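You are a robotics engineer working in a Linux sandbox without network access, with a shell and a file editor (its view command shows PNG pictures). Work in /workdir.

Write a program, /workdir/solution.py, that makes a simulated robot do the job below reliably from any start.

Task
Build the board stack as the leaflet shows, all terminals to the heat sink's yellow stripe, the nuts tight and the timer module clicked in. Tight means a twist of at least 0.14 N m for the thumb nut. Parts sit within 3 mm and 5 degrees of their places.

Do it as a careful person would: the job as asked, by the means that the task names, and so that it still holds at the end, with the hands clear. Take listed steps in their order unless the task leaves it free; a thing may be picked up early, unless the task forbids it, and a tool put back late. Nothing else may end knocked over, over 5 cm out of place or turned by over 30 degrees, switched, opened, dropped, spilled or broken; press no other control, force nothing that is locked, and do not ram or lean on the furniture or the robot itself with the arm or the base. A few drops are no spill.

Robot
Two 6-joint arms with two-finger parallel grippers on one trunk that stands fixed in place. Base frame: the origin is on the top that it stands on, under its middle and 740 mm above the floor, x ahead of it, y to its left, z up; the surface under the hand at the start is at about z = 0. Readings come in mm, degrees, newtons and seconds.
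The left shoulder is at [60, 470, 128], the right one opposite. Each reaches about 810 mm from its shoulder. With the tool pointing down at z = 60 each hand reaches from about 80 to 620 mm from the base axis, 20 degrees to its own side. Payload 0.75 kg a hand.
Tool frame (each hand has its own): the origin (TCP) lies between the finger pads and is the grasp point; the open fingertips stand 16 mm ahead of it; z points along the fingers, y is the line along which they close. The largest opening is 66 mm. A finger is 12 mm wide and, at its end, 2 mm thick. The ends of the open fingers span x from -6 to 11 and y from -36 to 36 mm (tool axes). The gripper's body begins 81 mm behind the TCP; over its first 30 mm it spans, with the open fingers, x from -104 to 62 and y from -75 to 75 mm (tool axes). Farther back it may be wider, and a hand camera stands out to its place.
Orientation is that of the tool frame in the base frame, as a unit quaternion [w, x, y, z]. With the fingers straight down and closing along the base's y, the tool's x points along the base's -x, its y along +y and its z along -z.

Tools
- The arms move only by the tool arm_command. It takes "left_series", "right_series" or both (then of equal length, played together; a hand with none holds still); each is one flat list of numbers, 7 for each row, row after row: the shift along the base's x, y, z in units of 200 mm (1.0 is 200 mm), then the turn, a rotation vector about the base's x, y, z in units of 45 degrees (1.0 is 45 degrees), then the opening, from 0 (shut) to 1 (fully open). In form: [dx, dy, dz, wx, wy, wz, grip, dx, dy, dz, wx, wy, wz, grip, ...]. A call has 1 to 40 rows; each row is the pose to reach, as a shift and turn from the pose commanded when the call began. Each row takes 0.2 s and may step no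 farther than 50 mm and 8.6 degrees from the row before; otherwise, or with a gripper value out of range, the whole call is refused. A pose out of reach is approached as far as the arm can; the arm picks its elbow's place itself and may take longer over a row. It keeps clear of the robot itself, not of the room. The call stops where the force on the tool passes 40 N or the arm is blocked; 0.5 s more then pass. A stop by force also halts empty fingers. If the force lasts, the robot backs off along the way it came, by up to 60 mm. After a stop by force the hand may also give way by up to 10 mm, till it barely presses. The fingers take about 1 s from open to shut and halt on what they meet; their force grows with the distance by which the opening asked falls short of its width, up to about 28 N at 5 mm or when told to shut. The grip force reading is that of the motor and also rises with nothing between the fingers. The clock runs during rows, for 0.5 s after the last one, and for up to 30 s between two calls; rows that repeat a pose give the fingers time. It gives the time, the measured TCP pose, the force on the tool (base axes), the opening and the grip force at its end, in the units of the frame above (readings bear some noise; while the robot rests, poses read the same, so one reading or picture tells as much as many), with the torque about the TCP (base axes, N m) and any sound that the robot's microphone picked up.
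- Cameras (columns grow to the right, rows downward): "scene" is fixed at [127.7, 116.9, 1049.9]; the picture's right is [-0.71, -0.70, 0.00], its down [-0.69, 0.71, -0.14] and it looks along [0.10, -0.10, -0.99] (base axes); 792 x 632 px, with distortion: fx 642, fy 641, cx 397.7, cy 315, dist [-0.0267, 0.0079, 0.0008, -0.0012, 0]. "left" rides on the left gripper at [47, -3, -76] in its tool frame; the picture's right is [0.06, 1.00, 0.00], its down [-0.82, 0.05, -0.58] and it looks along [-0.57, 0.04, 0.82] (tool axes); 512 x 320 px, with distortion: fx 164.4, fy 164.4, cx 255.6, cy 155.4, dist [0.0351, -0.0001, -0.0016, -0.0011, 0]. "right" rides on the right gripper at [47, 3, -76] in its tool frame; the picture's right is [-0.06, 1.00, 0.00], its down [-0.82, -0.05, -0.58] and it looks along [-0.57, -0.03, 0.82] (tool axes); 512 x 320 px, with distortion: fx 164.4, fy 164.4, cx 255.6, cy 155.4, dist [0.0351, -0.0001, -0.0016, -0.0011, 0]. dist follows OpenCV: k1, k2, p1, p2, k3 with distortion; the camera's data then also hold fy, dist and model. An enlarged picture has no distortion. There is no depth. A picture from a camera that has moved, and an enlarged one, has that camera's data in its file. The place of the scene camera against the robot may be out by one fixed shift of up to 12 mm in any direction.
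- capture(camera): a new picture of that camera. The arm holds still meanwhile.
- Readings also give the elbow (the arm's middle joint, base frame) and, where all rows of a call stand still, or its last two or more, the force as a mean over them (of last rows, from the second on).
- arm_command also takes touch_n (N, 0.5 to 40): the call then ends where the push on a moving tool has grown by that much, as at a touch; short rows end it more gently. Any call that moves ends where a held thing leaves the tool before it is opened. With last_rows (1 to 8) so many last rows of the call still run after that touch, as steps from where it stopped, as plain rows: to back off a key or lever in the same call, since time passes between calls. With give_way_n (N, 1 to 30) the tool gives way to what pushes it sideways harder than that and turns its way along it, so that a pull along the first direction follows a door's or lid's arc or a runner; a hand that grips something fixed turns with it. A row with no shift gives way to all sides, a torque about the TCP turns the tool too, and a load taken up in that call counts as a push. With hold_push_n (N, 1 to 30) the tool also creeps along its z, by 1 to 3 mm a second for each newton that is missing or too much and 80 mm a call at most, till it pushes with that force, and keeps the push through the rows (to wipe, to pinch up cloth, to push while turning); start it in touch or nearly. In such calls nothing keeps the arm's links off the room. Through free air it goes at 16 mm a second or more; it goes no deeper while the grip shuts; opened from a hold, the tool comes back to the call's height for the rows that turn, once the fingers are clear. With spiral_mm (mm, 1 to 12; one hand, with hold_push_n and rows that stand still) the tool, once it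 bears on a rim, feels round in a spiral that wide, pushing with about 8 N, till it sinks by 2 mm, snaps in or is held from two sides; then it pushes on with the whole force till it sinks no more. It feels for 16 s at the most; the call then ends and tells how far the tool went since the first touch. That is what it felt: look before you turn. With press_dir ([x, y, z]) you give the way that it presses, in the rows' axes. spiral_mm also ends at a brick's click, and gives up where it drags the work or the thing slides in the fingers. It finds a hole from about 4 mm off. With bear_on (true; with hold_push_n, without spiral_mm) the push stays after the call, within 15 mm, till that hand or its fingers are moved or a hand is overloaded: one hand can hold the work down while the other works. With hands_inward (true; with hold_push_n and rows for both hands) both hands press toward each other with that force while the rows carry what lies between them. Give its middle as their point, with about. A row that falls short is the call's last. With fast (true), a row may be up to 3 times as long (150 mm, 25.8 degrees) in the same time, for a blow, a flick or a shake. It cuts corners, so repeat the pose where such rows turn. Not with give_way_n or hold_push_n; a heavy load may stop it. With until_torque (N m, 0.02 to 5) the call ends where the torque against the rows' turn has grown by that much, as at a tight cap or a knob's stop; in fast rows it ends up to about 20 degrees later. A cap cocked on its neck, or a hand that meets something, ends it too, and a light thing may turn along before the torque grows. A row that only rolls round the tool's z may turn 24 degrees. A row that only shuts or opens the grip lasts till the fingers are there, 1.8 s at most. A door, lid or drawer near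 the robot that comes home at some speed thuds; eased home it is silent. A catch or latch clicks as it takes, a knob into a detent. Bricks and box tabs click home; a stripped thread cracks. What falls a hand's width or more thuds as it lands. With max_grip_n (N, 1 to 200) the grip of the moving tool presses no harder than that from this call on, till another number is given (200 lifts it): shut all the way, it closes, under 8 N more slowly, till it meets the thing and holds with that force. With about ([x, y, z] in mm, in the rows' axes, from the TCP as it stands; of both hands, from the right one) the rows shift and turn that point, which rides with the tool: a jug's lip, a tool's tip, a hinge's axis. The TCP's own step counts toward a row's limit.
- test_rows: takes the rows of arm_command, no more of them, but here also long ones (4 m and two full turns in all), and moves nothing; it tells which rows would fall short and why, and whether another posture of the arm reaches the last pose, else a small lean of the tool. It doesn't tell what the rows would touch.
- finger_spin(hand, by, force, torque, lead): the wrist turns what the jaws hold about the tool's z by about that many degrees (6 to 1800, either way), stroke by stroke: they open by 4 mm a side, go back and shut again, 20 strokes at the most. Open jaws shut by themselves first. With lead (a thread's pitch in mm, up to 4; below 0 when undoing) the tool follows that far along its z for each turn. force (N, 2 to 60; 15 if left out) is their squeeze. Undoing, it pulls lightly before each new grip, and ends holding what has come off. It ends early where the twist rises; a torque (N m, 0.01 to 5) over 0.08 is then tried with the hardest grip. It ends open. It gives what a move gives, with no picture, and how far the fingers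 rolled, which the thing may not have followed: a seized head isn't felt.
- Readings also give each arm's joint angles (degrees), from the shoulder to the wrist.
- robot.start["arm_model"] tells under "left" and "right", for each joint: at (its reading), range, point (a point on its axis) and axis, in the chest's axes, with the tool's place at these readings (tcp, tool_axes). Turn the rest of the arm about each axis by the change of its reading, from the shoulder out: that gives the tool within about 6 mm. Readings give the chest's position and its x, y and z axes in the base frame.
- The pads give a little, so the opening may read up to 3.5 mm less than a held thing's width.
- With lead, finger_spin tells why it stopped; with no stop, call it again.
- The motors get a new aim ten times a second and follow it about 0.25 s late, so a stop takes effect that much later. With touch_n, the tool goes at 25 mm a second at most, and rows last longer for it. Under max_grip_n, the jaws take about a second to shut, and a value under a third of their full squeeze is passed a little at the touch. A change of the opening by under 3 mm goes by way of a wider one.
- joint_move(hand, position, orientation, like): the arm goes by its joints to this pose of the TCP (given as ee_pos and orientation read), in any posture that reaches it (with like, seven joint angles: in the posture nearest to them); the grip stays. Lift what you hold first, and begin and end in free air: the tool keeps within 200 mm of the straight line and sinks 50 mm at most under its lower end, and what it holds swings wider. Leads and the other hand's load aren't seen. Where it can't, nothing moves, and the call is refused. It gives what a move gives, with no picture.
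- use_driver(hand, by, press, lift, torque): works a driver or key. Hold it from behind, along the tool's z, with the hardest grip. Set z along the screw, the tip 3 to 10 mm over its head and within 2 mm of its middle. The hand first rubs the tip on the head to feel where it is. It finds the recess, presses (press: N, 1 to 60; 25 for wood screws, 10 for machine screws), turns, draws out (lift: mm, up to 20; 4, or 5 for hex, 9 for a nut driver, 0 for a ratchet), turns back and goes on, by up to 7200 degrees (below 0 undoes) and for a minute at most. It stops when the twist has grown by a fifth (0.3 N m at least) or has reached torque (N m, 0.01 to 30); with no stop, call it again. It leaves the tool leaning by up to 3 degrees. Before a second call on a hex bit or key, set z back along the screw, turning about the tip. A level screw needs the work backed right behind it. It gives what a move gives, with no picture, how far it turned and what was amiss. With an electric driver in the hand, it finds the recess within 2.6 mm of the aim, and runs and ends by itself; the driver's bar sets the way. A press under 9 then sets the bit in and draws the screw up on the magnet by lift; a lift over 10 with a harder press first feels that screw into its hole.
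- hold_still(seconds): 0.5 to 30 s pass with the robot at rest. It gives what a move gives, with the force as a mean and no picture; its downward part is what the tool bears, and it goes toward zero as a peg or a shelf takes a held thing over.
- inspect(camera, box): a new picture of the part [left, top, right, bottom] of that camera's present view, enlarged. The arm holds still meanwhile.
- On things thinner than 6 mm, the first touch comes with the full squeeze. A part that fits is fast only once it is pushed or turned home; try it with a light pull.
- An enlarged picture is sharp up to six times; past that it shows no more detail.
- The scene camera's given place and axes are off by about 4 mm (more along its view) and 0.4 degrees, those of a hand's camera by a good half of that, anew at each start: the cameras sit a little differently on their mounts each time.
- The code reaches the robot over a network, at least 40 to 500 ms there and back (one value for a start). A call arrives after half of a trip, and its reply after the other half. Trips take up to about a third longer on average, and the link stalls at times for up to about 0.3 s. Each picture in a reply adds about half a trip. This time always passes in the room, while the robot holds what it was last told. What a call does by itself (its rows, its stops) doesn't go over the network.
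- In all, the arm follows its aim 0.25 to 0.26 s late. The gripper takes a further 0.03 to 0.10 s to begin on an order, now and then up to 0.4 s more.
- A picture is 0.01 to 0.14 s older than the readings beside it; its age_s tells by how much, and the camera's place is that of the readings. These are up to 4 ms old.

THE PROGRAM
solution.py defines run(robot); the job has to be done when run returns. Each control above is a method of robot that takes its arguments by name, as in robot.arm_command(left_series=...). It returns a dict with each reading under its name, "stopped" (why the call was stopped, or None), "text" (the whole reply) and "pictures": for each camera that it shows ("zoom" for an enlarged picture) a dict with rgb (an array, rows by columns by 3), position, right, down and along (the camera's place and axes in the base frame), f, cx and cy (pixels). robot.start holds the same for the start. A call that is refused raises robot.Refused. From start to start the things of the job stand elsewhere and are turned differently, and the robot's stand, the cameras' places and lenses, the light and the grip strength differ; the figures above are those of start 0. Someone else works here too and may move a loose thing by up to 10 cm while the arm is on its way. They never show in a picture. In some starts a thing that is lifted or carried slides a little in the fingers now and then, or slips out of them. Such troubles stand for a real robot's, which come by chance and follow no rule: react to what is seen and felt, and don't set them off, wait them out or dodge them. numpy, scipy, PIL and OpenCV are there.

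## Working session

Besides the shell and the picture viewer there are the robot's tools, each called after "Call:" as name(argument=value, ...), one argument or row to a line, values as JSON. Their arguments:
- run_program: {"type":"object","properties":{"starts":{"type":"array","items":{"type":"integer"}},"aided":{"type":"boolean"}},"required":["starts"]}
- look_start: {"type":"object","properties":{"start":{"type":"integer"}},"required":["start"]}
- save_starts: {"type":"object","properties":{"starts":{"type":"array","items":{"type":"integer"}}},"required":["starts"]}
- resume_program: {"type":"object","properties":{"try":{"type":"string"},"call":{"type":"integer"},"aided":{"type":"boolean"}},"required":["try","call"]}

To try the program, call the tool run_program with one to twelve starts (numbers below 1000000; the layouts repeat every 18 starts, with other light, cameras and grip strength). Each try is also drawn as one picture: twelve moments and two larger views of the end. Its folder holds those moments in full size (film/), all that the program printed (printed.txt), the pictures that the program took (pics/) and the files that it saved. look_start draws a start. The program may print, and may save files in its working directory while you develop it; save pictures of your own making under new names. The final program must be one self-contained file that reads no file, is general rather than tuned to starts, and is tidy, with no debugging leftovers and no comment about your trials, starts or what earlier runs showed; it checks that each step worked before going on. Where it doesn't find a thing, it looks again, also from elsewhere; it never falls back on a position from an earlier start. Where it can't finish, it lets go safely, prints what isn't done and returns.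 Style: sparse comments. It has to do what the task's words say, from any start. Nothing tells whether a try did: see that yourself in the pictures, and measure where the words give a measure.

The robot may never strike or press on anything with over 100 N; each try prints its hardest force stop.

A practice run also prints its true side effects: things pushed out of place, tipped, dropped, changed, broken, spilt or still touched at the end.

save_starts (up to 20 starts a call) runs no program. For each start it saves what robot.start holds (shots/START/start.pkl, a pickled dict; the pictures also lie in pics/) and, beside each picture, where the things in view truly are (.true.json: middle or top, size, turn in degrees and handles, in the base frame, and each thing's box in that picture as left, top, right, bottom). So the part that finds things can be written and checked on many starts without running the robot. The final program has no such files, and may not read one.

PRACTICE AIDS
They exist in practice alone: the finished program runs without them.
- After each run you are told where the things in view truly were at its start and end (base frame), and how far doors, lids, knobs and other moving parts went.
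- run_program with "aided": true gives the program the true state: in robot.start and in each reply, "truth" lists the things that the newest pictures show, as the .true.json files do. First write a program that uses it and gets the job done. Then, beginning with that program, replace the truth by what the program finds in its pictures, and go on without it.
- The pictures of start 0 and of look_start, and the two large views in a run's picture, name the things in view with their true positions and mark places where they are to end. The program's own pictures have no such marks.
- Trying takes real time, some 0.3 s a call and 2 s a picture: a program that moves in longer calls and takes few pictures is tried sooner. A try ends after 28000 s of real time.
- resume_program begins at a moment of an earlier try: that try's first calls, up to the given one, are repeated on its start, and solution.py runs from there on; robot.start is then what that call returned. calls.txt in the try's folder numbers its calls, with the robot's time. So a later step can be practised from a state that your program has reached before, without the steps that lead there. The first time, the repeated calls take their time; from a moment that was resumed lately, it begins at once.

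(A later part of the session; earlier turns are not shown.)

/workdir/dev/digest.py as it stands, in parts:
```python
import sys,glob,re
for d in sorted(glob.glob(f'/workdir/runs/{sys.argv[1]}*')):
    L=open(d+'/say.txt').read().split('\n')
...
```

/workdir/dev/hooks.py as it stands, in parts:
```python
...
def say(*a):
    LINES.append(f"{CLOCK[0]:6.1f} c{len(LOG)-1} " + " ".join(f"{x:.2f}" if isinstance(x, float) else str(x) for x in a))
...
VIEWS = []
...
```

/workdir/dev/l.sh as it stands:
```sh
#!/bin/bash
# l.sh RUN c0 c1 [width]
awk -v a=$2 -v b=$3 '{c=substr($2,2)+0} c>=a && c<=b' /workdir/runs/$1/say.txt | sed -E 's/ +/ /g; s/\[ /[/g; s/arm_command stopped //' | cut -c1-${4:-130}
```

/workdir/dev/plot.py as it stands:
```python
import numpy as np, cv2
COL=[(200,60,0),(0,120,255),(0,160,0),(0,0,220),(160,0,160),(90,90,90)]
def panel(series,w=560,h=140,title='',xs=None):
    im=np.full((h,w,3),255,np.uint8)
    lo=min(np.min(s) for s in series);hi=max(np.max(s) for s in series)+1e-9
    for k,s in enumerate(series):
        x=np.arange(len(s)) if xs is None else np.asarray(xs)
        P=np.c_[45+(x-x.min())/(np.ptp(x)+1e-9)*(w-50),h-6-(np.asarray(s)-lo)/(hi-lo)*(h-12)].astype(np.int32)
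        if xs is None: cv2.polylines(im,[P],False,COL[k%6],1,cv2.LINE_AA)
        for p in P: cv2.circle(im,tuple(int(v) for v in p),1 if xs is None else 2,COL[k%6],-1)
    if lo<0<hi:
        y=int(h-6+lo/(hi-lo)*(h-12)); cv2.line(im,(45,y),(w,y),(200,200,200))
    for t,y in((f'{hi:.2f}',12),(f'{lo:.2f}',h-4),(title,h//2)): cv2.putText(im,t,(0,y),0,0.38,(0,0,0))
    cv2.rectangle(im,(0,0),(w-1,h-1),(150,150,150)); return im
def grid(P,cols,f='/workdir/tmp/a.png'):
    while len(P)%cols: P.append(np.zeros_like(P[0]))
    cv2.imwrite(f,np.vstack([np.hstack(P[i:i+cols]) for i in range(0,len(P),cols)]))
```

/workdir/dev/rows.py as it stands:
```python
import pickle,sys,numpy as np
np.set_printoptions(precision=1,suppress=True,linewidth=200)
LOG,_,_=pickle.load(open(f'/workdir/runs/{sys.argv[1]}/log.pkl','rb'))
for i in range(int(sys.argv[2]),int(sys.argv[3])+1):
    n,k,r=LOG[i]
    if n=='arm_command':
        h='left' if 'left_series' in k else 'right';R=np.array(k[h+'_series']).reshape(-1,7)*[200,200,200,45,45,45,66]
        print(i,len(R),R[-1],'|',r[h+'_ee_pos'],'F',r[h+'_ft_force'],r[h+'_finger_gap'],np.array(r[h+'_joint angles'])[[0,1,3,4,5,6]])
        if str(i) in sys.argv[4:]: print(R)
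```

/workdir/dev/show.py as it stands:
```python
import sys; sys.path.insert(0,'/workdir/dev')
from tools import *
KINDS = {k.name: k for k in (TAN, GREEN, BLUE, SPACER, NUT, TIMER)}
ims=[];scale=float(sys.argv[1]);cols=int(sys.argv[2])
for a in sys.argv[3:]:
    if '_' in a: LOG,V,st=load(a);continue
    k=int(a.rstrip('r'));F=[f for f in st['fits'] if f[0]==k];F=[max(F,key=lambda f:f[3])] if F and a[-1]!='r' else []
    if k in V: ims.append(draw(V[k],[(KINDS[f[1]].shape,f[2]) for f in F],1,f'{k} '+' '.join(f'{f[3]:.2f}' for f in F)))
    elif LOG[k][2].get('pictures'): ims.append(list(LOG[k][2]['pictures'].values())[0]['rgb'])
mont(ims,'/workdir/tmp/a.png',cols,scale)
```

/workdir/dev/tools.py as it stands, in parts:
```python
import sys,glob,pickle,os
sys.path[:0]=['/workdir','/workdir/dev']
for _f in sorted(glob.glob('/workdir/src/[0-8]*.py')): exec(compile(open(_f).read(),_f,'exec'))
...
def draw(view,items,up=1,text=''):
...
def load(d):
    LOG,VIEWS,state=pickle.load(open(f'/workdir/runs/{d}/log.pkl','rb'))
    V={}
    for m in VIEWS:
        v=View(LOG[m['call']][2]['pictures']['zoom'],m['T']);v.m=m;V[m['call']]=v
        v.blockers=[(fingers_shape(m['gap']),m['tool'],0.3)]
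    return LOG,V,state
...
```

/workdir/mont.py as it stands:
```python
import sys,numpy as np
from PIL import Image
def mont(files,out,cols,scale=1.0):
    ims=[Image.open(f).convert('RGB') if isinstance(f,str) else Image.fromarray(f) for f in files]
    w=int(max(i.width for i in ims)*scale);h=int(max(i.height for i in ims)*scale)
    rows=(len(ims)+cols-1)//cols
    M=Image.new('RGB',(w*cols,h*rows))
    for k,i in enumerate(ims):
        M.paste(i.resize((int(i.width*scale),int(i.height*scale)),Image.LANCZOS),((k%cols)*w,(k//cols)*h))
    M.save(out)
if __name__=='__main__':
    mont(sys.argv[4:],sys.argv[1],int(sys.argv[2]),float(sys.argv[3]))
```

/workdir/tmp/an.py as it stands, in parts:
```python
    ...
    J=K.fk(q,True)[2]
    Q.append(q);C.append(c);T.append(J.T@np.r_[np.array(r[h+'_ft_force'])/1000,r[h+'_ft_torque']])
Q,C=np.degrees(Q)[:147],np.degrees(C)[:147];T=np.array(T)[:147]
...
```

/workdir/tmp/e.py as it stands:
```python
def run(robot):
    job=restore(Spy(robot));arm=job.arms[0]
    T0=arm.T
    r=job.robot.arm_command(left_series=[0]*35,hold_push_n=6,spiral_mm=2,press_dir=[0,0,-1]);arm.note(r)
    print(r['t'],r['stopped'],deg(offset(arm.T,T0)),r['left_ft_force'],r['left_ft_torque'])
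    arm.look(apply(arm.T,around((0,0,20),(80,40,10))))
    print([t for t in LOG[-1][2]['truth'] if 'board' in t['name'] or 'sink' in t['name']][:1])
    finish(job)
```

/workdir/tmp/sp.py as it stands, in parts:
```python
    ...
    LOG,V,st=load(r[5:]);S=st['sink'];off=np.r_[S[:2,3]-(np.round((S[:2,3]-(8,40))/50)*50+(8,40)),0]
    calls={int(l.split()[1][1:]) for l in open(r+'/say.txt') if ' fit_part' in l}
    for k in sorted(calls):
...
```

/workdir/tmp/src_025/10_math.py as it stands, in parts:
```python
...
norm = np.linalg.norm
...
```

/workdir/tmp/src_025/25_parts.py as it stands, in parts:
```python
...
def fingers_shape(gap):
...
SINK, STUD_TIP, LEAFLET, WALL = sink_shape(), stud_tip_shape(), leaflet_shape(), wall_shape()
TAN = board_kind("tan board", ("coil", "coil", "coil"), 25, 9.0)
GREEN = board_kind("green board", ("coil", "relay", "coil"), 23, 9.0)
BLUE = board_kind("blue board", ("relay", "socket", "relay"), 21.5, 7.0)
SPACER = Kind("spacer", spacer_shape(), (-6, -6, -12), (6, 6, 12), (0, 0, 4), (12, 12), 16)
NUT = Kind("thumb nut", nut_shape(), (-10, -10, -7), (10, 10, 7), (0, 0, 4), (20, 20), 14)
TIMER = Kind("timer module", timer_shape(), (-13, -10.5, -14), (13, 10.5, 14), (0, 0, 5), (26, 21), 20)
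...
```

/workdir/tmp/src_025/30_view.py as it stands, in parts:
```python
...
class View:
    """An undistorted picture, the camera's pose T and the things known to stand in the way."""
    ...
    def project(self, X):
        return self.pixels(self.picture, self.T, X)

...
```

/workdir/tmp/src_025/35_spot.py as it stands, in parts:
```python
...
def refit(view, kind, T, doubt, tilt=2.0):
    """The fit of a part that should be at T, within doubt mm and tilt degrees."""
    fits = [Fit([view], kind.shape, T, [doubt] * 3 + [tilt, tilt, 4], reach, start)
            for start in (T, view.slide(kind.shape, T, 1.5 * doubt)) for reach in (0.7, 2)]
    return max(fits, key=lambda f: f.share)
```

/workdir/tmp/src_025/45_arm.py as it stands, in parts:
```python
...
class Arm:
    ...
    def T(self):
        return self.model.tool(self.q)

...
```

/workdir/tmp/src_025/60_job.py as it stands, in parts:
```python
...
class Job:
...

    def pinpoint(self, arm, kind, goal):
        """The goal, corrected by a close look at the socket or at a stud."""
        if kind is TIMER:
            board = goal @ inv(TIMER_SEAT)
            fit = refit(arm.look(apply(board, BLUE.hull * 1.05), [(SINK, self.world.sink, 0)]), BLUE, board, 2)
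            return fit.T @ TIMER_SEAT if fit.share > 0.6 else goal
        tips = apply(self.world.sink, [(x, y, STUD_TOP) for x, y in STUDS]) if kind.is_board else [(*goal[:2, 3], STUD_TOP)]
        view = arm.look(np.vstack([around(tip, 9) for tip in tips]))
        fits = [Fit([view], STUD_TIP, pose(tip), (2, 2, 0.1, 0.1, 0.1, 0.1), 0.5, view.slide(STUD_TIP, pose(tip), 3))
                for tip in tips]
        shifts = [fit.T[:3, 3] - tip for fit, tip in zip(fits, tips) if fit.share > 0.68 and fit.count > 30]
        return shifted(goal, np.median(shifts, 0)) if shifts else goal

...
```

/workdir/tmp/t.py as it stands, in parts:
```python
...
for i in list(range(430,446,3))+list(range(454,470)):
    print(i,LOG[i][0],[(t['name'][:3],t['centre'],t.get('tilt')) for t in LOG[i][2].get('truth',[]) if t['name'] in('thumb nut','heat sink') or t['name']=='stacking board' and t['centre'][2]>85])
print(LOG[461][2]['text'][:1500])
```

View /workdir/tmp/a.png

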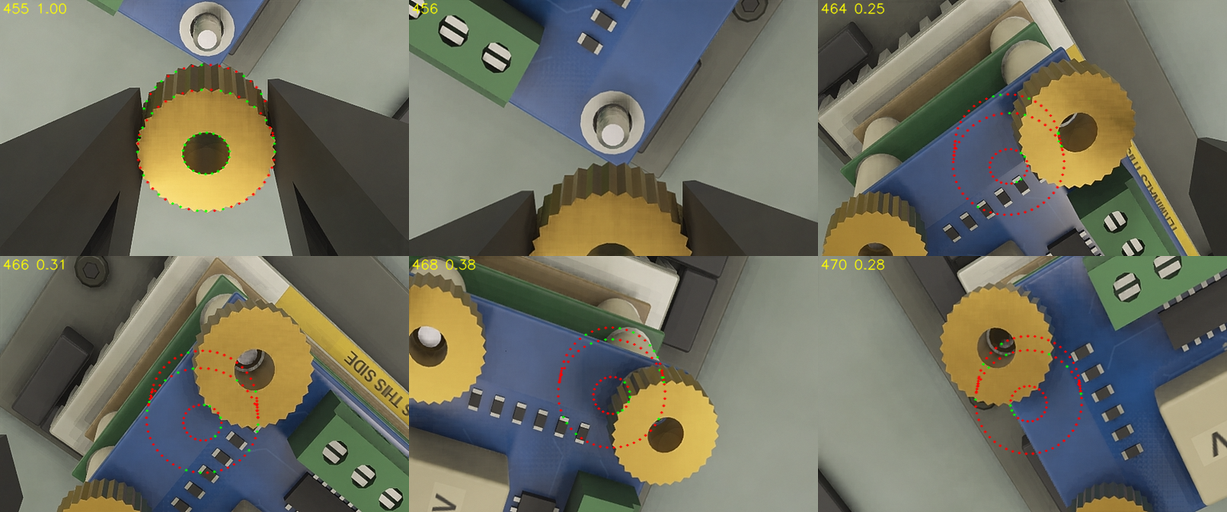

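```bash
cd /workdir; cat > dev/nuts.py <<'E'
import sys; sys.path.insert(0,'/workdir/dev')
from tools import *
import re
for d in sorted(glob.glob(f'/workdir/runs/{sys.argv[1]}*')):
    L=open(d+'/say.txt').read().split('\n')
    if not any(' roll ' in l for l in L): continue
    LOG,V,st=pickle.load(open(d+'/log.pkl','rb'))
    sink=[t['centre'] for x in LOG for t in x[2].get('truth',[]) if t['name']=='heat sink']
    fin=np.array([t['centre'] for x in LOG[::-1] for t in x[2].get('truth',[]) if t['name']=='thumb nut' and t['centre'][2]<100 and t['centre'][2]>90])
    for j,l in enumerate(L):
        if ' roll ' in l and 'thumb' in l:
            c=int(l.split()[1][1:]);k=LOG[c][1];h='left' if 'left_series' in k else 'right'
            if np.array(k[h+'_series']).reshape(-1,7)[-1,5]>0: continue
            def nut(i):
                p=np.array(LOG[i][2][h+'_ee_pos']);t=min((t for t in LOG[i][2]['truth'] if t['name']=='thumb nut'),key=lambda t:norm(t['centre']-p));return np.array(t['centre']),t.get('tilt')
            held=[x for x in L[:j] if ' held ' in x][-1].split('held ')[1].split(' tilt')[0]
            a,ta=nut(c-1);b,tb=nut(c);s=fin[norm(fin[:,:2]-b[:2],axis=1)<6][:,:2];s=np.median(s,0) if len(s) else b[:2]*np.nan
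            dz=np.array(LOG[c][2][h+'_ee_pos'])-LOG[c-1][2][h+'_ee_pos']
            after=L[j+1].split('held ')[1].split(' tilt')[0] if ' held ' in L[j+1] and 'STOP' not in L[j+1] else 'BACK'
            pin=[x for x in L[:j] if 'pinpoint' in x][-1].split('[')[1].split()[:2]
            gl=L[j-1].split('[')[1].split()[:3]
            print(d[-2:],c,h[0],'pin',*pin,'gl',*gl,'| off',a[:2]-s,a[2],ta,'->',b[:2]-s,b[2],tb,'dz',dz.round(1),'Fz',LOG[c-1][2][h+'_ft_force'][2],re.sub(' +',' ',held),re.sub(' +',' ',after))
E
python3 dev/nuts.py 025 | sed -E 's/ +/ /g; s/\[ /[/g'
```

```text
18 337 l pin -0.93 -0.65 gl 0. 0. 2.7 | off [0. -1.] 100.0 0 -> [0. -1.] 99.0 0 dz [0.4 0.2 -1.1] Fz 12.6 [0.41 0.12 15.57] [0.08 0.1 15.49]
18 384 l pin 0.49 0. gl -1. -0.5 2.6 | off [0. -2.] 100.0 0 -> [0. -2.] 99.0 0 dz [0.3 0.2 -0.9] Fz 14.1 [0.24 0.14 14.23] [0.04 0.15 13.87]
18 453 l pin -0.56 0.75 gl -0.8 -0. 3. | off [0. 0.] 100.0 0 -> [0. 0.] 99.0 0 dz [0.3 0.1 -1.1] Fz 7.8 [0.34 0.07 16.09] [0.17 0.08 16.01]
18 522 l pin -0.05 0.72 gl -0.1 0. 2.7 | off [1. -1.] 100.0 0 -> [1. -1.] 99.0 0 dz [-0.6 -0.5 -0.7] Fz 8.1 [0.8 0.13 13.94] BACK
18 529 l pin 0.58 0.46 gl -0.8 -0.4 2.8 | off [1. -1.] 100.0 0 -> [1. -1.] 99.0 0 dz [-0.3 -0.1 -0.7] Fz 10.3 [0.95 0.09 13.28] BACK
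18 536 l pin 0.76 0.42 gl -2. -0.9 2.8 | off [1. -1.] 100.0 0 -> [1. -2.] 99.0 0 dz [0.1 -0.4 -0.9] Fz 9.5 [0.66 0.12 12.99] [-0.11 0.14 12.99]
19 313 l pin -0.41 0.28 gl 0.4 -0.6 1.9 | off [-1. 0.] 100.0 0 -> [-1. 0.] 99.0 0 dz [-1.2 -0.6 -0.8] Fz 13.8 [2.07 0.03 12.08] [1.37 0. 11.74]
19 386 l pin 0.55 -0.02 gl -0.1 -1. 2. | off [0. -1.] 100.0 0 -> [0. -1.] 99.0 0 dz [-0.1 0. -1.2] Fz 14.4 [1.98 0.09 17.1 ] [0.78 0.06 16.49]
19 440 r pin 0. 0. gl 1.4 1.4 3.6 | off [2. 1.] 101.0 0 -> [2. 1.] 101.0 0 dz [0.2 -0.4 0.2] Fz 6.0 [0.65 -0.06 15.58] BACK
19 447 r pin -1.03 -1.01 gl 1. 1.6 2.5 | off [0. 0.] 100.0 0 -> [0. 0.] 99.0 0 dz [-0.3 0.1 -1.1] Fz 13.8 [0.74 -0.07 15.42] [0.02 -0.05 15.46]
19 497 r pin -0.57 0.03 gl -0.4 0.2 2.3 | off [0. 1.] 100.0 0 -> [0. 2.] 99.0 0 dz [-1. 1.8 -1.7] Fz 16.5 [-0.9 -0.14 13.35] [-0.94 -0.09 12.36]
24 293 l pin 0.63 0.95 gl -0.3 -1.4 2.4 | off [0. 0.] 100.0 0 -> [-1. 0.] 99.0 0 dz [-1.7 -1.3 -1.2] Fz 8.2 [2.57 0.01 16.74] [2.41 -0.01 16.32]
24 368 l pin 0. 0. gl -0.4 -1.3 2.9 | off [-1. -1.] 100.0 0 -> [-1. -1.] 99.0 0 dz [-0.2 -0.1 -0.9] Fz 15.6 [1.55 0.04 18.29] [1.07 -0. 18.45]
24 438 l pin -0.41 0.33 gl -0.1 -0.4 2.9 | off [1. 0.] 100.0 0 -> [0. 0.] 99.0 0 dz [0.1 0.2 -1. ] Fz 11.3 [-0.07 0.01 12.98] [0.09 0.01 12.75]
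24 516 l pin -0.33 0.59 gl -0.5 -0.2 2.8 | off [0. 1.] 100.0 0 -> [0. 0.] 99.0 0 dz [0.1 -0.3 -1.1] Fz 14.4 [-0.05 0.02 16.66] [0.22 0. 16.8 ]
25 293 l pin 0.75 -0.01 gl 1.1 0.5 1.6 | off [0. 0.] 100.0 0 -> [-1. 1.] 99.0 0 dz [-2.3 -1.2 -1.1] Fz 9.3 [2.56 0.2 14.61] [2.44 0.16 13.89]
25 340 l pin 0. 0. gl 0.3 -1.2 3.1 | off [-1. -1.] 101.0 0 -> [1. 1.] 100.0 0 dz [0.4 0.7 -1.4] Fz 10.4 [2.66 0.18 16.37] [1.54 0.15 15.98]
25 400 r pin -0.71 -0.63 gl 0.2 2. 2.7 | off [1. 0.] 100.0 0 -> [1. 0.] 99.0 0 dz [2. -0.7 -0.6] Fz 12.8 [2.35 -0.09 17.07] BACK
25 407 r pin -0.74 -0.74 gl -0.6 2.2 2.6 | off [1. 0.] 100.0 0 -> [0. 0.] 99.0 0 dz [1.6 -0.9 -1.4] Fz 10.1 [1.8 -0.1 16.97] [1.99 -0.08 16.84]
25 460 r pin -1.37 -0.26 gl -0. -1. 3.3 | off [nan nan] 101.0 1 -> [nan nan] 100.0 0 dz [0.8 2.5 -0.8] Fz 12.6 [0.96 -0.07 16.09] BACK
26 288 r pin -1.29 0. gl 0.2 0.7 3. | off [-1. 1.] 100.0 0 -> [-1. 1.] 99.0 0 dz [-0.5 0.5 -1.2] Fz 11.4 [0.33 -0.05 15.8 ] [-0.29 -0.05 15.55]
26 339 r pin 0.27 -0.41 gl -0.4 1.2 1.8 | off [0. 0.] 100.0 0 -> [0. 0.] 99.0 0 dz [-0.9 0.6 -1.3] Fz 16.0 [0.68 -0.08 14.04] [-0.52 -0.08 12.54]
26 407 r pin -1.32 -0.99 gl -0.6 0.3 3.2 | off [0. -1.] 100.0 0 -> [0. -1.] 99.0 0 dz [-1.4 1.3 -1.4] Fz 7.9 [-1.4 -0.04 14.46] [-1.55 -0.06 14.36]
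26 458 r pin 0.36 -0.02 gl -1.1 -0. 3. | off [2. 0.] 100.0 0 -> [2. 0.] 99.0 0 dz [-0.4 -0.1 -2.8] Fz 12.8 [0.61 -0.06 15.92] [0.84 -0.07 14.31]
29 293 l pin 0.43 0.12 gl 0.5 0. 2.5 | off [0. 1.] 100.0 0 -> [0. 1.] 99.0 0 dz [-0.5 -0.6 -0.9] Fz 14.2 [1.47 0.03 14.1 ] [1.52 0. 13.64]
29 369 l pin 0. 0. gl 0.7 0.5 2.5 | off [0. 1.] 100.0 0 -> [1. 1.] 99.0 0 dz [-1.4 -1. -0.9] Fz 9.0 [2.74 0.07 15.74] [2.83 0.02 15.43]
29 424 r pin -0.24 -0.92 gl 0.5 1.9 2.8 | off [0. 0.] 100.0 0 -> [0. 0.] 99.0 0 dz [0. -0.2 -0.8] Fz 14.0 [0.66 -0.03 16.1 ] [0.58 -0.04 16.13]
29 484 r pin -0.43 -1.12 gl -0.2 1.7 3. | off [0. 0.] 100.0 0 -> [0. 0.] 99.0 0 dz [0.4 -0.4 -1. ] Fz 9.3 [0.16 0.02 16.07] [0.85 0.01 16.14]
32 269 l pin -0.61 1.16 gl 0.5 -0.1 2.7 | off [-1. 2.] 100.0 0 -> [-1. 2.] 99.0 0 dz [-0.2 -0.4 -1.7] Fz 11.3 [1.62 1.1 14.11] [1.61 1.09 13.4 ]
32 324 l pin -0.36 -0.22 gl 0.5 -0.9 2.4 | off [-1. 0.] 100.0 0 -> [-1. 0.] 99.0 0 dz [-0.3 -0.5 -1.1] Fz 13.5 [2.26 1.08 14.6 ] [1.57 1.12 14.19]
32 380 r pin -0.41 -1.05 gl 0.3 0.8 2.1 | off [0. 0.] 100.0 0 -> [0. 0.] 99.0 0 dz [0.7 -0.5 -0.6] Fz 4.7 [0.52 -0.03 15.71] [1.24 -0.03 15.91]
32 437 r pin 0.1 -0.99 gl 1. 1.4 2.6 | off [1. 0.] 100.0 0 -> [0. 0.] 99.0 0 dz [-0.6 -0.2 -0.7] Fz 4.5 [0.49 0.01 17.62] [0.52 -0.01 17.93]
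33 308 l pin 0.57 0.09 gl -1.1 0.2 2.5 | off [1. 0.] 100.0 0 -> [1. 0.] 99.0 0 dz [-1.4 -0.9 -1.1] Fz 12.6 [1.74 0.15 17.55] [2.33 0.14 17.18]
33 374 l pin 0.59 0.05 gl 1.1 -0.8 3.4 | off [3. 0.] 101.0 1 -> [0. -3.] 101.0 1 dz [-3. -2.6 -0.1] Fz 11.8 [0.4 0.16 15.7 ] BACK
33 381 l pin 0.33 0.14 gl -0.8 -0.6 2.2 | off [1. 0.] 100.0 0 -> [1. 0.] 99.0 0 dz [0.2 0.2 -1.1] Fz 11.1 [0.02 0.17 15.45] [0.17 0.2 14.91]
33 431 r pin -1.01 -0.29 gl 0.2 1.1 4. | off [-1. 2.] 101.0 1 -> [0. 1.] 101.0 1 dz [1.7 -0.9 0.1] Fz 8.9 [0.91 0.04 14.01] BACK
33 468 r pin 0. 0. gl 1.9 0.3 12.2 | off [0. 1.] 114.0 0 -> [-1. 0.] 113.0 2 dz [-1.1 -2.3 -3.9] Fz 19.8 [1.99 0.02 15.71] BACK
33 478 r pin 0. 0. gl 2.1 0.6 16.4 | off [2. 2.] 114.0 2 -> [-1. 1.] 114.0 3 dz [-1.1 -2. -1.3] Fz 21.2 [1.49 0.15 8.7 ] BACK
33 488 r pin 0. 0. gl 1.3 -0.5 16.4 | off [2. 1.] 114.0 2 -> [-1. 1.] 114.0 2 dz [-1.2 -1.2 -0.2] Fz 26.3 [1.79 0.2 8.1 ] BACK
33 496 r pin 0. 0. gl 0.7 -0.5 16.8 | off [-1. 1.] 115.0 2 -> [-1. 2.] 114.0 2 dz [1.5 0.7 -0.8] Fz 26.4 [1.85 0.12 7.99] BACK
33 503 r pin 0. 0. gl 1. -0.2 16.8 | off [0. 2.] 115.0 2 -> [-1. 4.] 114.0 2 dz [0.2 0.2 -0.6] Fz 29.2 [2. 0.1 7.79] BACK
33 513 r pin 0. 0. gl -0.1 0.7 16.8 | off [-1. 1.] 115.0 1 -> [-1. 2.] 114.0 3 dz [1.3 -0.2 -0.7] Fz 31.3 [2.9 0.04 8.02] BACK
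33 543 r pin 0. 0. gl 1.4 0.6 13.2 | off [1. 1.] 114.0 0 -> [0. 0.] 113.0 2 dz [-0.1 -2.5 -1.1] Fz 20.9 [1.63 0.02 11.88] BACK
33 550 r pin 0. 0. gl 0.9 0. 16.5 | off [0. 1.] 114.0 2 -> [0. 1.] 113.0 3 dz [-0.1 -0.1 -0.8] Fz 23.9 [1.21 0.11 8.49] BACK
33 557 r pin 0. 0. gl 0.7 0.1 16.8 | off [1. 1.] 114.0 2 -> [0. 1.] 114.0 2 dz [-0.4 -0.9 -0.7] Fz 24.2 [1.37 0.13 8.05] BACK
33 567 r pin 0. 0. gl 1.1 -0.5 16.7 | off [-1. 0.] 114.0 2 -> [-1. 1.] 113.0 2 dz [0.5 -0.4 -0.7] Fz 26.4 [1.42 0.11 7.96] BACK
33 577 r pin 0. 0. gl 1. -0.6 16.7 | off [0. 1.] 114.0 2 -> [-1. 3.] 113.0 2 dz [-0.3 0.6 -0.7] Fz 28.6 [1.39 0.11 8.01] BACK
33 584 r pin 0. 0. gl 0.5 -0.6 16.4 | off [0. -1.] 114.0 2 -> [0. 0.] 114.0 2 dz [1.1 0.2 -0.5] Fz 24.5 [1.41 0.08 8. ] BACK
33 710 r pin 0. 0. gl 1.6 -0.2 13. | off [0. 0.] 114.0 0 -> [-1. 3.] 113.0 3 dz [-0.2 2. -3.1] Fz 20.2 [2.74 0.04 13.92] BACK
33 717 r pin 0. 0. gl 0.6 -0.1 15.8 | off [0. 1.] 114.0 2 -> [0. 2.] 113.0 2 dz [0.9 -0.1 -1. ] Fz 23.9 [1.78 0.09 8.56] BACK
33 724 r pin 0. 0. gl 0.4 -0. 15.5 | off [1. 1.] 113.0 2 -> [0. 3.] 112.0 2 dz [0.2 1.1 -0.8] Fz 24.8 [2.02 0.1 8.14] BACK
33 731 r pin 0. 0. gl 0.4 -0.1 15.9 | off [-1. 1.] 113.0 2 -> [-1. 1.] 113.0 1 dz [1.8 -0.7 -0.7] Fz 25.7 [1.73 0.1 8.09] BACK
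33 738 r pin 0. 0. gl 0.4 -0.1 16. | off [0. 2.] 114.0 2 -> [-1. 2.] 112.0 1 dz [0.5 -0.5 -1.2] Fz 24.9 [1.65 0.08 8.16] BACK
33 745 r pin 0. 0. gl 0.1 0.3 16.4 | off [-1. 0.] 114.0 2 -> [0. 3.] 113.0 2 dz [1.7 1.4 -1. ] Fz 23.6 [2.02 0.13 7.83] BACK
35 277 l pin -0.07 -0.03 gl 0.9 -0.4 2.3 | off [-1. 2.] 100.0 0 -> [-1. 2.] 99.0 0 dz [-1.4 -1.6 -1.1] Fz 3.9 [2.1 -0.01 12.09] [2.23 -0.04 11.42]
35 414 l pin 0.82 0.04 gl 0.5 -0.4 2.6 | off [0. 2.] 100.0 0 -> [0. 2.] 99.0 0 dz [-1.6 -1.3 -1.3] Fz 13.2 [2.21 0.02 15.62] [2.47 0.01 15.17]
35 490 r pin 0.7 0.44 gl 1.4 0.5 2.4 | off [0. 1.] 100.0 0 -> [0. 2.] 100.0 0 dz [1.7 -1. -0.4] Fz 5.0 [2.81 -0.04 15.42] BACK
35 497 r pin 0. 0. gl 2. 1.2 3.6 | off [0. 2.] 101.0 0 -> [0. 1.] 99.0 0 dz [1.5 -1.8 -1.9] Fz 1.6 [2.61 -0.08 15.24] [2.43 -0.04 15.21]
```

```bash
cd /workdir; dev/l.sh 025_start22 100 154 150 | grep -v "saw\|SOUND" ; python3 dev/rows.py 025_start22 152 155; grep -m1 "STOPPED short" runs/025_start22/say.txt; grep -c . runs/025_start22/say.txt; grep "sink " runs/025_start22/say.txt | sed -E 's/ +/ /g' | cut -c1-140
```

```text
 149.9 c100 glide [-0.8 -0.5 -1.7 -0.2 -0.1 0. ] F [-0.6, 0.4, 2.9] gap 28.10
 151.1 c101 grip 0.00 -> 11.00 33.10
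 152.9 c102 glide [-0. 0.6 -4.2 -0.7 -0.2 0.1] F [0.8, -0.2, -3.0] gap 11.00
 155.3 c103 move right [232. -65. 153.] [0.04 0.69 -0.41 0.1 -0.03 0.13]
 155.3 c104 held [-3.98 1.08 10.14] tilt 33.06 0.70/38 0.54/29 0.56/31 0.70/38 0.56/31 0.48/28 0.63/32 0.43/26 0.71/42 0.33/19
 158.9 c105 settle [0.5 0.7 1.7 0.3 -0.2 0.2] elbow 44
 160.8 c106 glide [0.3 0.2 -1.3 -0. -0.1 0.3] F [0.3, 1.3, 2.2] gap 11.00
 162.4 c107 STOPPED in row 3 (right hand): the force on the tool changed by as much as was asked; the commanded pose now lies on the row's line, as fa
 162.4 c107 glide [3.9 -4.2 40.6 -0.8 -0.3 -0.1] F [-1.7, -5.1, -0.9] gap 11.00
 173.8 c108 STOPPED in row 5 (right hand): it sank and bears again, or is held from two sides; the commanded pose is now the measured one
 183.2 c109 STOPPED in row 5 (right hand): it sank and bears again, or is held from two sides; the commanded pose is now the measured one
 183.2 c110 held [-2.99 0.78 10.02] tilt 25.48 0.69/29 0.60/27 0.35/11 0.71/30 0.62/29 0.67/39 0.62/32 0.63/32 0.45/21 0.70/35
 186.3 c111 glide [0. -0.7 -2.6 -0.4 -0. 0.1] F [3.2, 7.1, 0.8] gap 11.00
 186.3 c112 held [-4.14 0.69 10.9 ] tilt 34.55 0.69/43 0.59/20 0.49/27 0.66/41 0.74/49 0.65/36 0.57/31 0.70/38 0.58/34 0.46/22
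 186.3 c113 pinpoint [-0.11 0.45 -0. 0. 0. 0. ]
 190.7 c114 settle [-0.2 -0.4 2.7 0.6 -0.1 0.1] elbow 42
 192.6 c115 glide [-0.1 -0.4 -1.4 0.1 0. 0.3] F [0.6, 1.9, 2.5] gap 11.00
 194.3 c116 STOPPED in row 3 (right hand): the force on the tool changed by as much as was asked; the commanded pose now lies on the row's line, as fa
 194.3 c116 glide [2.7 -5.7 37.5 -0.5 -0. -0. ] F [-2.5, -5.8, -2.2] gap 10.90
 200.2 c117 STOPPED in row 5 (right hand): it sank and bears again, or is held from two sides; the commanded pose is now the measured one
 200.2 c118 held [-2.15 0.62 9.35] tilt 25.36 0.67/29 0.64/28 0.57/17 0.71/32 0.57/27 0.80/45 0.60/30 0.50/23 0.41/19 0.67/32
 203.4 c119 glide [-0.1 -0.5 -2.9 -1. 0.2 0.1] F [2.1, 6.2, 0.4] gap 10.90
 203.4 c120 held [-2.35 0.3 9.51] tilt 26.04 0.76/47 0.61/20 0.61/33
 203.4 c121 pinpoint [-0.3 0.39 -0. 0. 0. 0. ]
 207.0 c122 settle [0.1 -1. 2.8 0.1 -0.2 0. ] elbow 51
 208.8 c123 glide [0.2 -1. 0.2 -0.3 -0.1 0.1] F [0.8, -0.7, 3.8] gap 10.90
 210.5 c124 STOPPED in row 3 (right hand): the force on the tool changed by as much as was asked; the commanded pose now lies on the row's line, as fa
 210.5 c124 glide [2.1 -5.3 37.1 -1.3 0. 0. ] F [-1.7, -5.2, -1.9] gap 10.90
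 227.7 c126 held [-2.19 0.2 11.26] tilt 25.97 0.76/44 0.49/17 0.63/33
 230.3 c127 glide [-2.3 2.1 -9.7 -0.8 0.4 0.3] F [2.0, 6.6, 0.3] gap 10.70
 230.3 c128 held [-1.98 0.1 10.41] tilt 26.16 0.77/43 0.69/27 0.62/32
 230.3 c129 pinpoint [-0.08 0.82 -0. 0. 0. 0. ]
 238.8 c132 settle [0.1 0.3 -4. -0.4 0.1 0.1] elbow 50
 240.4 c133 glide [-0.3 -1.6 0.7 -0.4 0.2 -0. ] F [0.8, 0.3, 5.3] gap 10.70
 242.3 c134 STOPPED in row 3 (right hand): the force on the tool changed by as much as was asked; the commanded pose now lies on the row's line, as fa
 242.3 c134 glide [-0.7 -4.5 43.5 -0.9 0.4 -0.1] F [-2.0, -6.8, -1.0] gap 10.70
 251.2 c135 STOPPED in row 5 (right hand): it sank and bears again, or is held from two sides; the commanded pose is now the measured one
 251.2 c136 held [-2.47 -0.07 13.34] tilt 26.16 0.79/37 0.78/31 0.77/37
 254.0 c137 glide [0.4 0.5 -2.6 -0.7 -0. 0.1] F [2.8, 6.3, 1.0] gap 10.70
 254.0 c138 held [-2.67 -0.01 13.99] tilt 26.35 0.88/50 0.78/39 0.71/36
 254.0 c139 pinpoint [-1.1 0.61 -0. 0. 0. 0. ]
 257.7 c140 settle [-0.4 -0. 2.3 0.1 -0.1 -0.1] elbow 48
 259.6 c141 glide [0.3 0.4 5.4 0.2 -0.2 0. ] F [1.9, 7.7, 19.3] gap 10.70
 268.5 c142 STOPPED in row 5 (right hand): it sank and bears again, or is held from two sides; the commanded pose is now the measured one
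 276.8 c143 STOPPED in row 5 (right hand): it sank and bears again, or is held from two sides; the commanded pose is now the measured one
 278.9 c144 glide [-0.1 -0.5 -3.3 -0.6 -0. -0. ] F [2.4, 7.5, 1.5] gap 10.70
 278.9 c145 held [-2.7 -0.05 14.42] tilt 26.25 0.89/51 0.88/51 0.78/40
 278.9 c146 pinpoint [0.19 0.63 -0. 0. 0. 0. ]
 282.4 c147 settle [-0.6 -0.8 2.1 0.1 -0.3 0.2] elbow 49
 284.2 c148 glide [1.1 -1.7 -0.4 -0.5 -0.1 -0.1] F [-0.1, -0.9, 4.5] gap 10.70
 287.1 c149 glide [2.1 -5.5 1.4 -1.5 0. -0.3] F [0.0, -10.7, 6.6] gap 10.70
 287.1 c150 held [-3.64 -0.14 14.14] tilt 30.68 0.82/37 0.89/49 0.74/34
 289.7 c151 glide [0.3 1. -4.5 -1. 0.1 0.3] F [2.9, 7.0, 2.0] gap 10.70
 289.7 c151 TROUBLE Trouble('the spacer would not go on') 
 290.7 c152 glide [0.3 0.4 -1.3 -0.2 0.2 0. ] F [-0.2, -1.4, -2.9] gap 10.70
 292.9 c153 STOPPED short ["row 8 (row 8: the arm would meet the robot's body; short by 13.0 mm and 1.0 degrees)"]
 292.9 c153 TROUBLE Trouble('the arm was stopped on its way') 
 294.0 c154 glide [-0.4 0.5 -2.7 -0.6 0.1 0.3] F [0.2, -2.9, -2.3] gap 10.70
152 2 [ 0.3  2.7 10.1 -0.7 -0.3  0.3  0. ] | [226.5, -65.8, 159.8] F [-0.2, -1.4, -2.9] 10.7 [ 67.8  15.7  82.2  -0.5  81.7 -22.7]
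153 9 [-158.9    3.4 -122.4  -31.4    1.3   14.5    0. ] | [76.8, -63.1, 70.4] F [-0.4, -7.2, -0.9] 10.7 [ 89.2  33.6  75.4  -3.3  98.6 -15.6]
154 2 [ 0.2  1.5 18.2  1.1  0.   0.2  0. ] | [76.4, -62.6, 77.7] F [0.2, -2.9, -2.3] 10.7 [ 89.3  33.6  74.1  -3.4 100.4 -15.8]
155 3 [-10.4  -3.8 -40.3  -3.3   0.1   0.5   0. ] | [75.2, -62.0, 77.5] F [0.0, 1.1, 1.9] 10.7 [ 89.5  33.6  74.1  -3.4 100.2 -15.6]
 292.9 c153 STOPPED short ["row 8 (row 8: the arm would meet the robot's body; short by 13.0 mm and 1.0 degrees)"]
201
 7.0 c5 sink 0.97 345 off [-23.16 -26.85 12.63 -4.08 3.4 1.46] res [ 0.01 -0.02 0.02 0.01 -0. -0. ]
 13.7 c8 sink 0.98 298 off [ 2.37 -2.09 -0.87 0.2 0.08 0.13] res [-0. 0.12 0.1 -0.01 0.01 -0.03]
 18.7 c11 sink 0.94 321 off [ 0.02 0.08 -0.67 -0.09 0.03 -0.02] res [-0.08 -0.09 0.24 0.02 -0.02 0.02]
 21.9 c14 sink 0.99 328 off [ 0.54 0.61 -0.31 0.07 -0.11 0.16] res [ 0.05 -0.06 0.01 -0.03 0.02 -0.06]
 27.6 c19 sink 0.94 335 off [-3.69 4.84 5.45 1.3 -0.86 0.2 ] res [ 0.02 0.02 0. -0.01 0.01 0. ]
 32.6 c22 sink 0.97 300 off [ 1.74 -1.84 -0.31 0.06 -0.01 0.2 ] res [-0.07 0.17 -0.01 -0.03 -0. -0.07]
 37.6 c25 sink 0.97 329 off [-0. 0.34 -0.51 0.01 -0.05 -0.07] res [ 0.05 -0.13 0.18 -0. 0.02 0.04]
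 40.8 c28 sink 0.97 322 off [ 1.3 -0.92 1.29 0.07 -0.15 -0.12] res [ 0.07 0.44 0.29 -0.09 0.06 0.04]
 89.8 c55 sink 0.96 188 off [-0.19 0.76 -0.01 -0.16 0.3 -0.03] res [-0.34 -0.64 -0.09 0.16 -0.22 0.02]
 114.4 c74 sink 0.94 155 off [-0.19 0.34 -0.16 -0.33 0.06 -0.06] res [-0.11 -0.71 0.41 0.29 -0.05 0.04]
 138.8 c93 sink 0.97 151 off [-0.11 0.14 0.42 -0.22 0.4 -0.06] res [-0.83 -0.35 -0.33 0.18 -0.38 0.06]
```

```bash
cd /workdir; dev/l.sh 025_start22 93 100 170; python3 dev/show.py 0.8 3 025_start22 99 104 112 128 145 150; cat > tmp/t.py <<'E'
import sys; sys.path.insert(0,'dev')
from tools import *
LOG,V,st=pickle.load(open('runs/025_start22/log.pkl','rb'))
for i in list(range(99,112))+[114,115,116,122,123,124,140,141,147,148,149,150,151]:
    r=[x[2] for x in LOG[:i+1] if 'right_ee_pos' in x[2]][-1]
    t=min((t for t in LOG[i][2]['truth'] if t['name']=='spacer'),key=lambda t:norm(np.array(t['centre'])-r['right_ee_pos']))
    print(i,t['centre'],t.get('tilt'),end='; ')
E
python3 tmp/t.py
```

```text
 138.8 c93 sink 0.97 151 off [-0.11 0.14 0.42 -0.22 0.4 -0.06] res [-0.83 -0.35 -0.33 0.18 -0.38 0.06]
 138.8 c93 DONE 2 spacer
 138.8 c93 STEP 3 spacer (63, 22, 46.2)
 138.8 c93 plan spacer [76. -65. 14.] right 0.75 leans 0 0 [232. -65. 61.]
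 141.5 c94 move left [304. 418. 210.] [-0.52 1.62 0.28 0.22 -0.12 -0.23]
 144.1 c95 move right [75. -63. 84.] [-0.52 0.3 -1.1 -0.03 -0.09 -0.1 ]
 144.1 c96 saw spa[76. -65.]
 144.1 c96 fit_part spacer 0.95 71 [76.5 -64.6 11.6] yaw -0.0 tilt 0.2 TRUTH spacer [74.0, -70.0, 12.0] yaw 6.0 tilt 0
 144.1 c96 examined [76.5 -64.6 11.6] yaw -0.0 tilt 0.2 TRUTH spacer [74.0, -70.0, 12.0] yaw 6.0 tilt 0
 144.1 c96 plan spacer [77. -65. 12.] right 0.72 leans 0 0 [232. -65. 61.]
 145.8 c97 move right [76. -62. 54.] [0.92 0.15 -1.33 -0.17 -0.23 0.05]
 148.2 c98 settle [0.5 1.3 -0.4 0.1 -0.1 -0.2] elbow 92
 148.2 c99 saw spa[77. -65.]
 148.2 c99 examined [76.4 -64.8 12. ] yaw -0.0 tilt 0.2 0.92/69 TRUTH spacer [74.0, -70.0, 12.0] yaw 6.0 tilt 0
 149.9 c100 glide [-0.8 -0.5 -1.7 -0.2 -0.1 0. ] F [-0.6, 0.4, 2.9] gap 28.10
99 [74.0, -70.0, 12.0] 0; 100 [74.0, -70.0, 12.0] 0; 101 [73.0, -70.0, 12.0] 0; 102 [73.0, -70.0, 53.0] 1; 103 [230.0, -71.0, 139.0] 0; 104 [230.0, -71.0, 139.0] 0; 105 [231.0, -80.0, 117.0] 33; 106 [231.0, -80.0, 98.0] 33; 107 [235.0, -85.0, 88.0] 34; 108 [234.0, -86.0, 54.0] 36; 109 [234.0, -85.0, 51.0] 30; 110 [234.0, -85.0, 51.0] 30; 111 [230.0, -72.0, 137.0] 4; 114 [230.0, -80.0, 119.0] 29; 115 [230.0, -80.0, 99.0] 30; 116 [233.0, -86.0, 86.0] 28; 122 [231.0, -79.0, 116.0] 19; 123 [231.0, -80.0, 97.0] 20; 124 [233.0, -84.0, 82.0] 19; 140 [229.0, -76.0, 120.0] 14; 141 [229.0, -75.0, 107.0] 14; 147 [230.0, -78.0, 120.0] 13; 148 [231.0, -79.0, 102.0] 13; 149 [232.0, -83.0, 52.0] 14; 150 [232.0, -83.0, 52.0] 14; 151 [230.0, -71.0, 135.0] 13; 
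```

View /workdir/tmp/a.png

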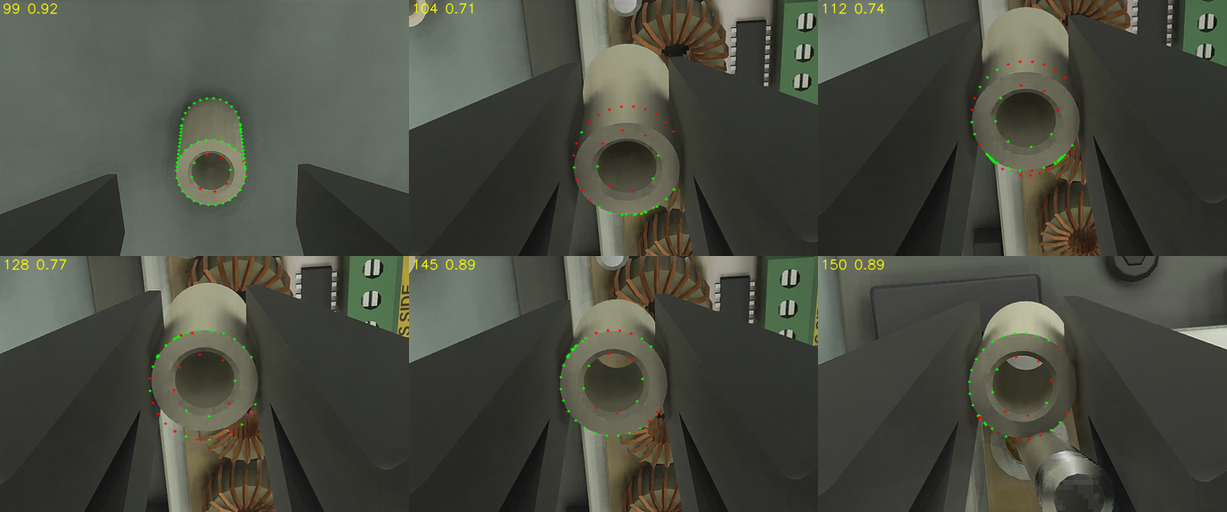

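```bash
cd /workdir; cat > dev/mkset.py <<'E'
import sys,re; sys.path.insert(0,'/workdir/dev')
from tools import *
for d in sorted(glob.glob(f'/workdir/runs/{sys.argv[1]}*')):
    run=d.split('/')[-1];LOG,VIEWS,st=pickle.load(open(d+'/log.pkl','rb'));L=open(d+'/say.txt').read().split('\n');out=[]
    for m in VIEWS:
        c=m['call'];F=[f for f in st['fits'] if f[0]==c]
        if not F: continue
        ls=' '.join(l for l in L if f' c{c} ' in l)
        what='held' if ' held ' in ls or 'does not sit' in ls else 'exam' if ' saw' in ls else 'pin' if 'pinpoint' in ls else 'confirm'
        f=max(F,key=lambda f:f[3]);pic=dict(LOG[c][2]['pictures']['zoom']);pic['rgb']=cv2.imencode('.webp',np.asarray(pic['rgb']),[cv2.IMWRITE_WEBP_QUALITY,101])[1]
        name='stacking board' if 'board' in f[1] else f[1]
        th=[t for t in LOG[c][2].get('truth',[]) if t['name']==name and norm(t['centre']-f[2][:3,3])<30]
        out.append(dict(run=run,call=c,what=what,pic=pic,m=m,sink=st['sink'],name=f[1],T=f[2],share=f[3],truth=th and min(th,key=lambda t:norm(t['centre']-f[2][:3,3]))))
    os.makedirs('/workdir/tmp/sets',exist_ok=True);pickle.dump(out,open(f'/workdir/tmp/sets/{run}.pkl','wb'))
E
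cat >> dev/tools.py <<'E'
KINDS = {k.name: k for k in (TAN, GREEN, BLUE, SPACER, NUT, TIMER)}
def cases(what,name='',pattern='*'):
    for f in sorted(glob.glob(f'/workdir/tmp/sets/{pattern}.pkl')):
        for c in pickle.load(open(f,'rb')):
            if c['what']==what and name in c['name']:
                m=c['m'];c['view']=View({**c['pic'],'rgb':cv2.imdecode(c['pic']['rgb'],1)},m['T'],[(fingers_shape(m['gap']),m['tool'],0.3),(SINK,c['sink'],.5)])
                yield c
E
time python3 dev/mkset.py 025; du -sh tmp/sets; cat > tmp/t.py <<'E'
import sys; sys.path.insert(0,'dev')
from tools import *
ims=[];seen=set()
for c in cases('held','spacer'):
    if c['run'] in seen and c['share']>0.8: continue
    if c['run']=='025_start22' and c['call']>104: continue
    seen.add(c['run']);v=c['view'];T=refit(v,SPACER,c['m']['tool']@c['m']['held'][1],3)
    im=draw(v,[(SPACER.shape,T.T)],1,'');u,w=v.project(T.T[:3,3]).astype(int);u=np.clip(u,90,422);w=np.clip(w+15,115,205)
    im=im[w-115:w+115,u-90:u+90].copy();cv2.putText(im,f"{c['run'][-2:]} {c['call']} {T.share:.2f}",(3,16),0,0.55,(255,255,0),1);ims.append(im)
print(len(ims));mont(ims[:28],'tmp/a.png',7,1)
E
python3 tmp/t.py
```

```text
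106M	tmp/sets
30
real	1m53.736s
user	1m52.354s
sys	0m0.502s
```

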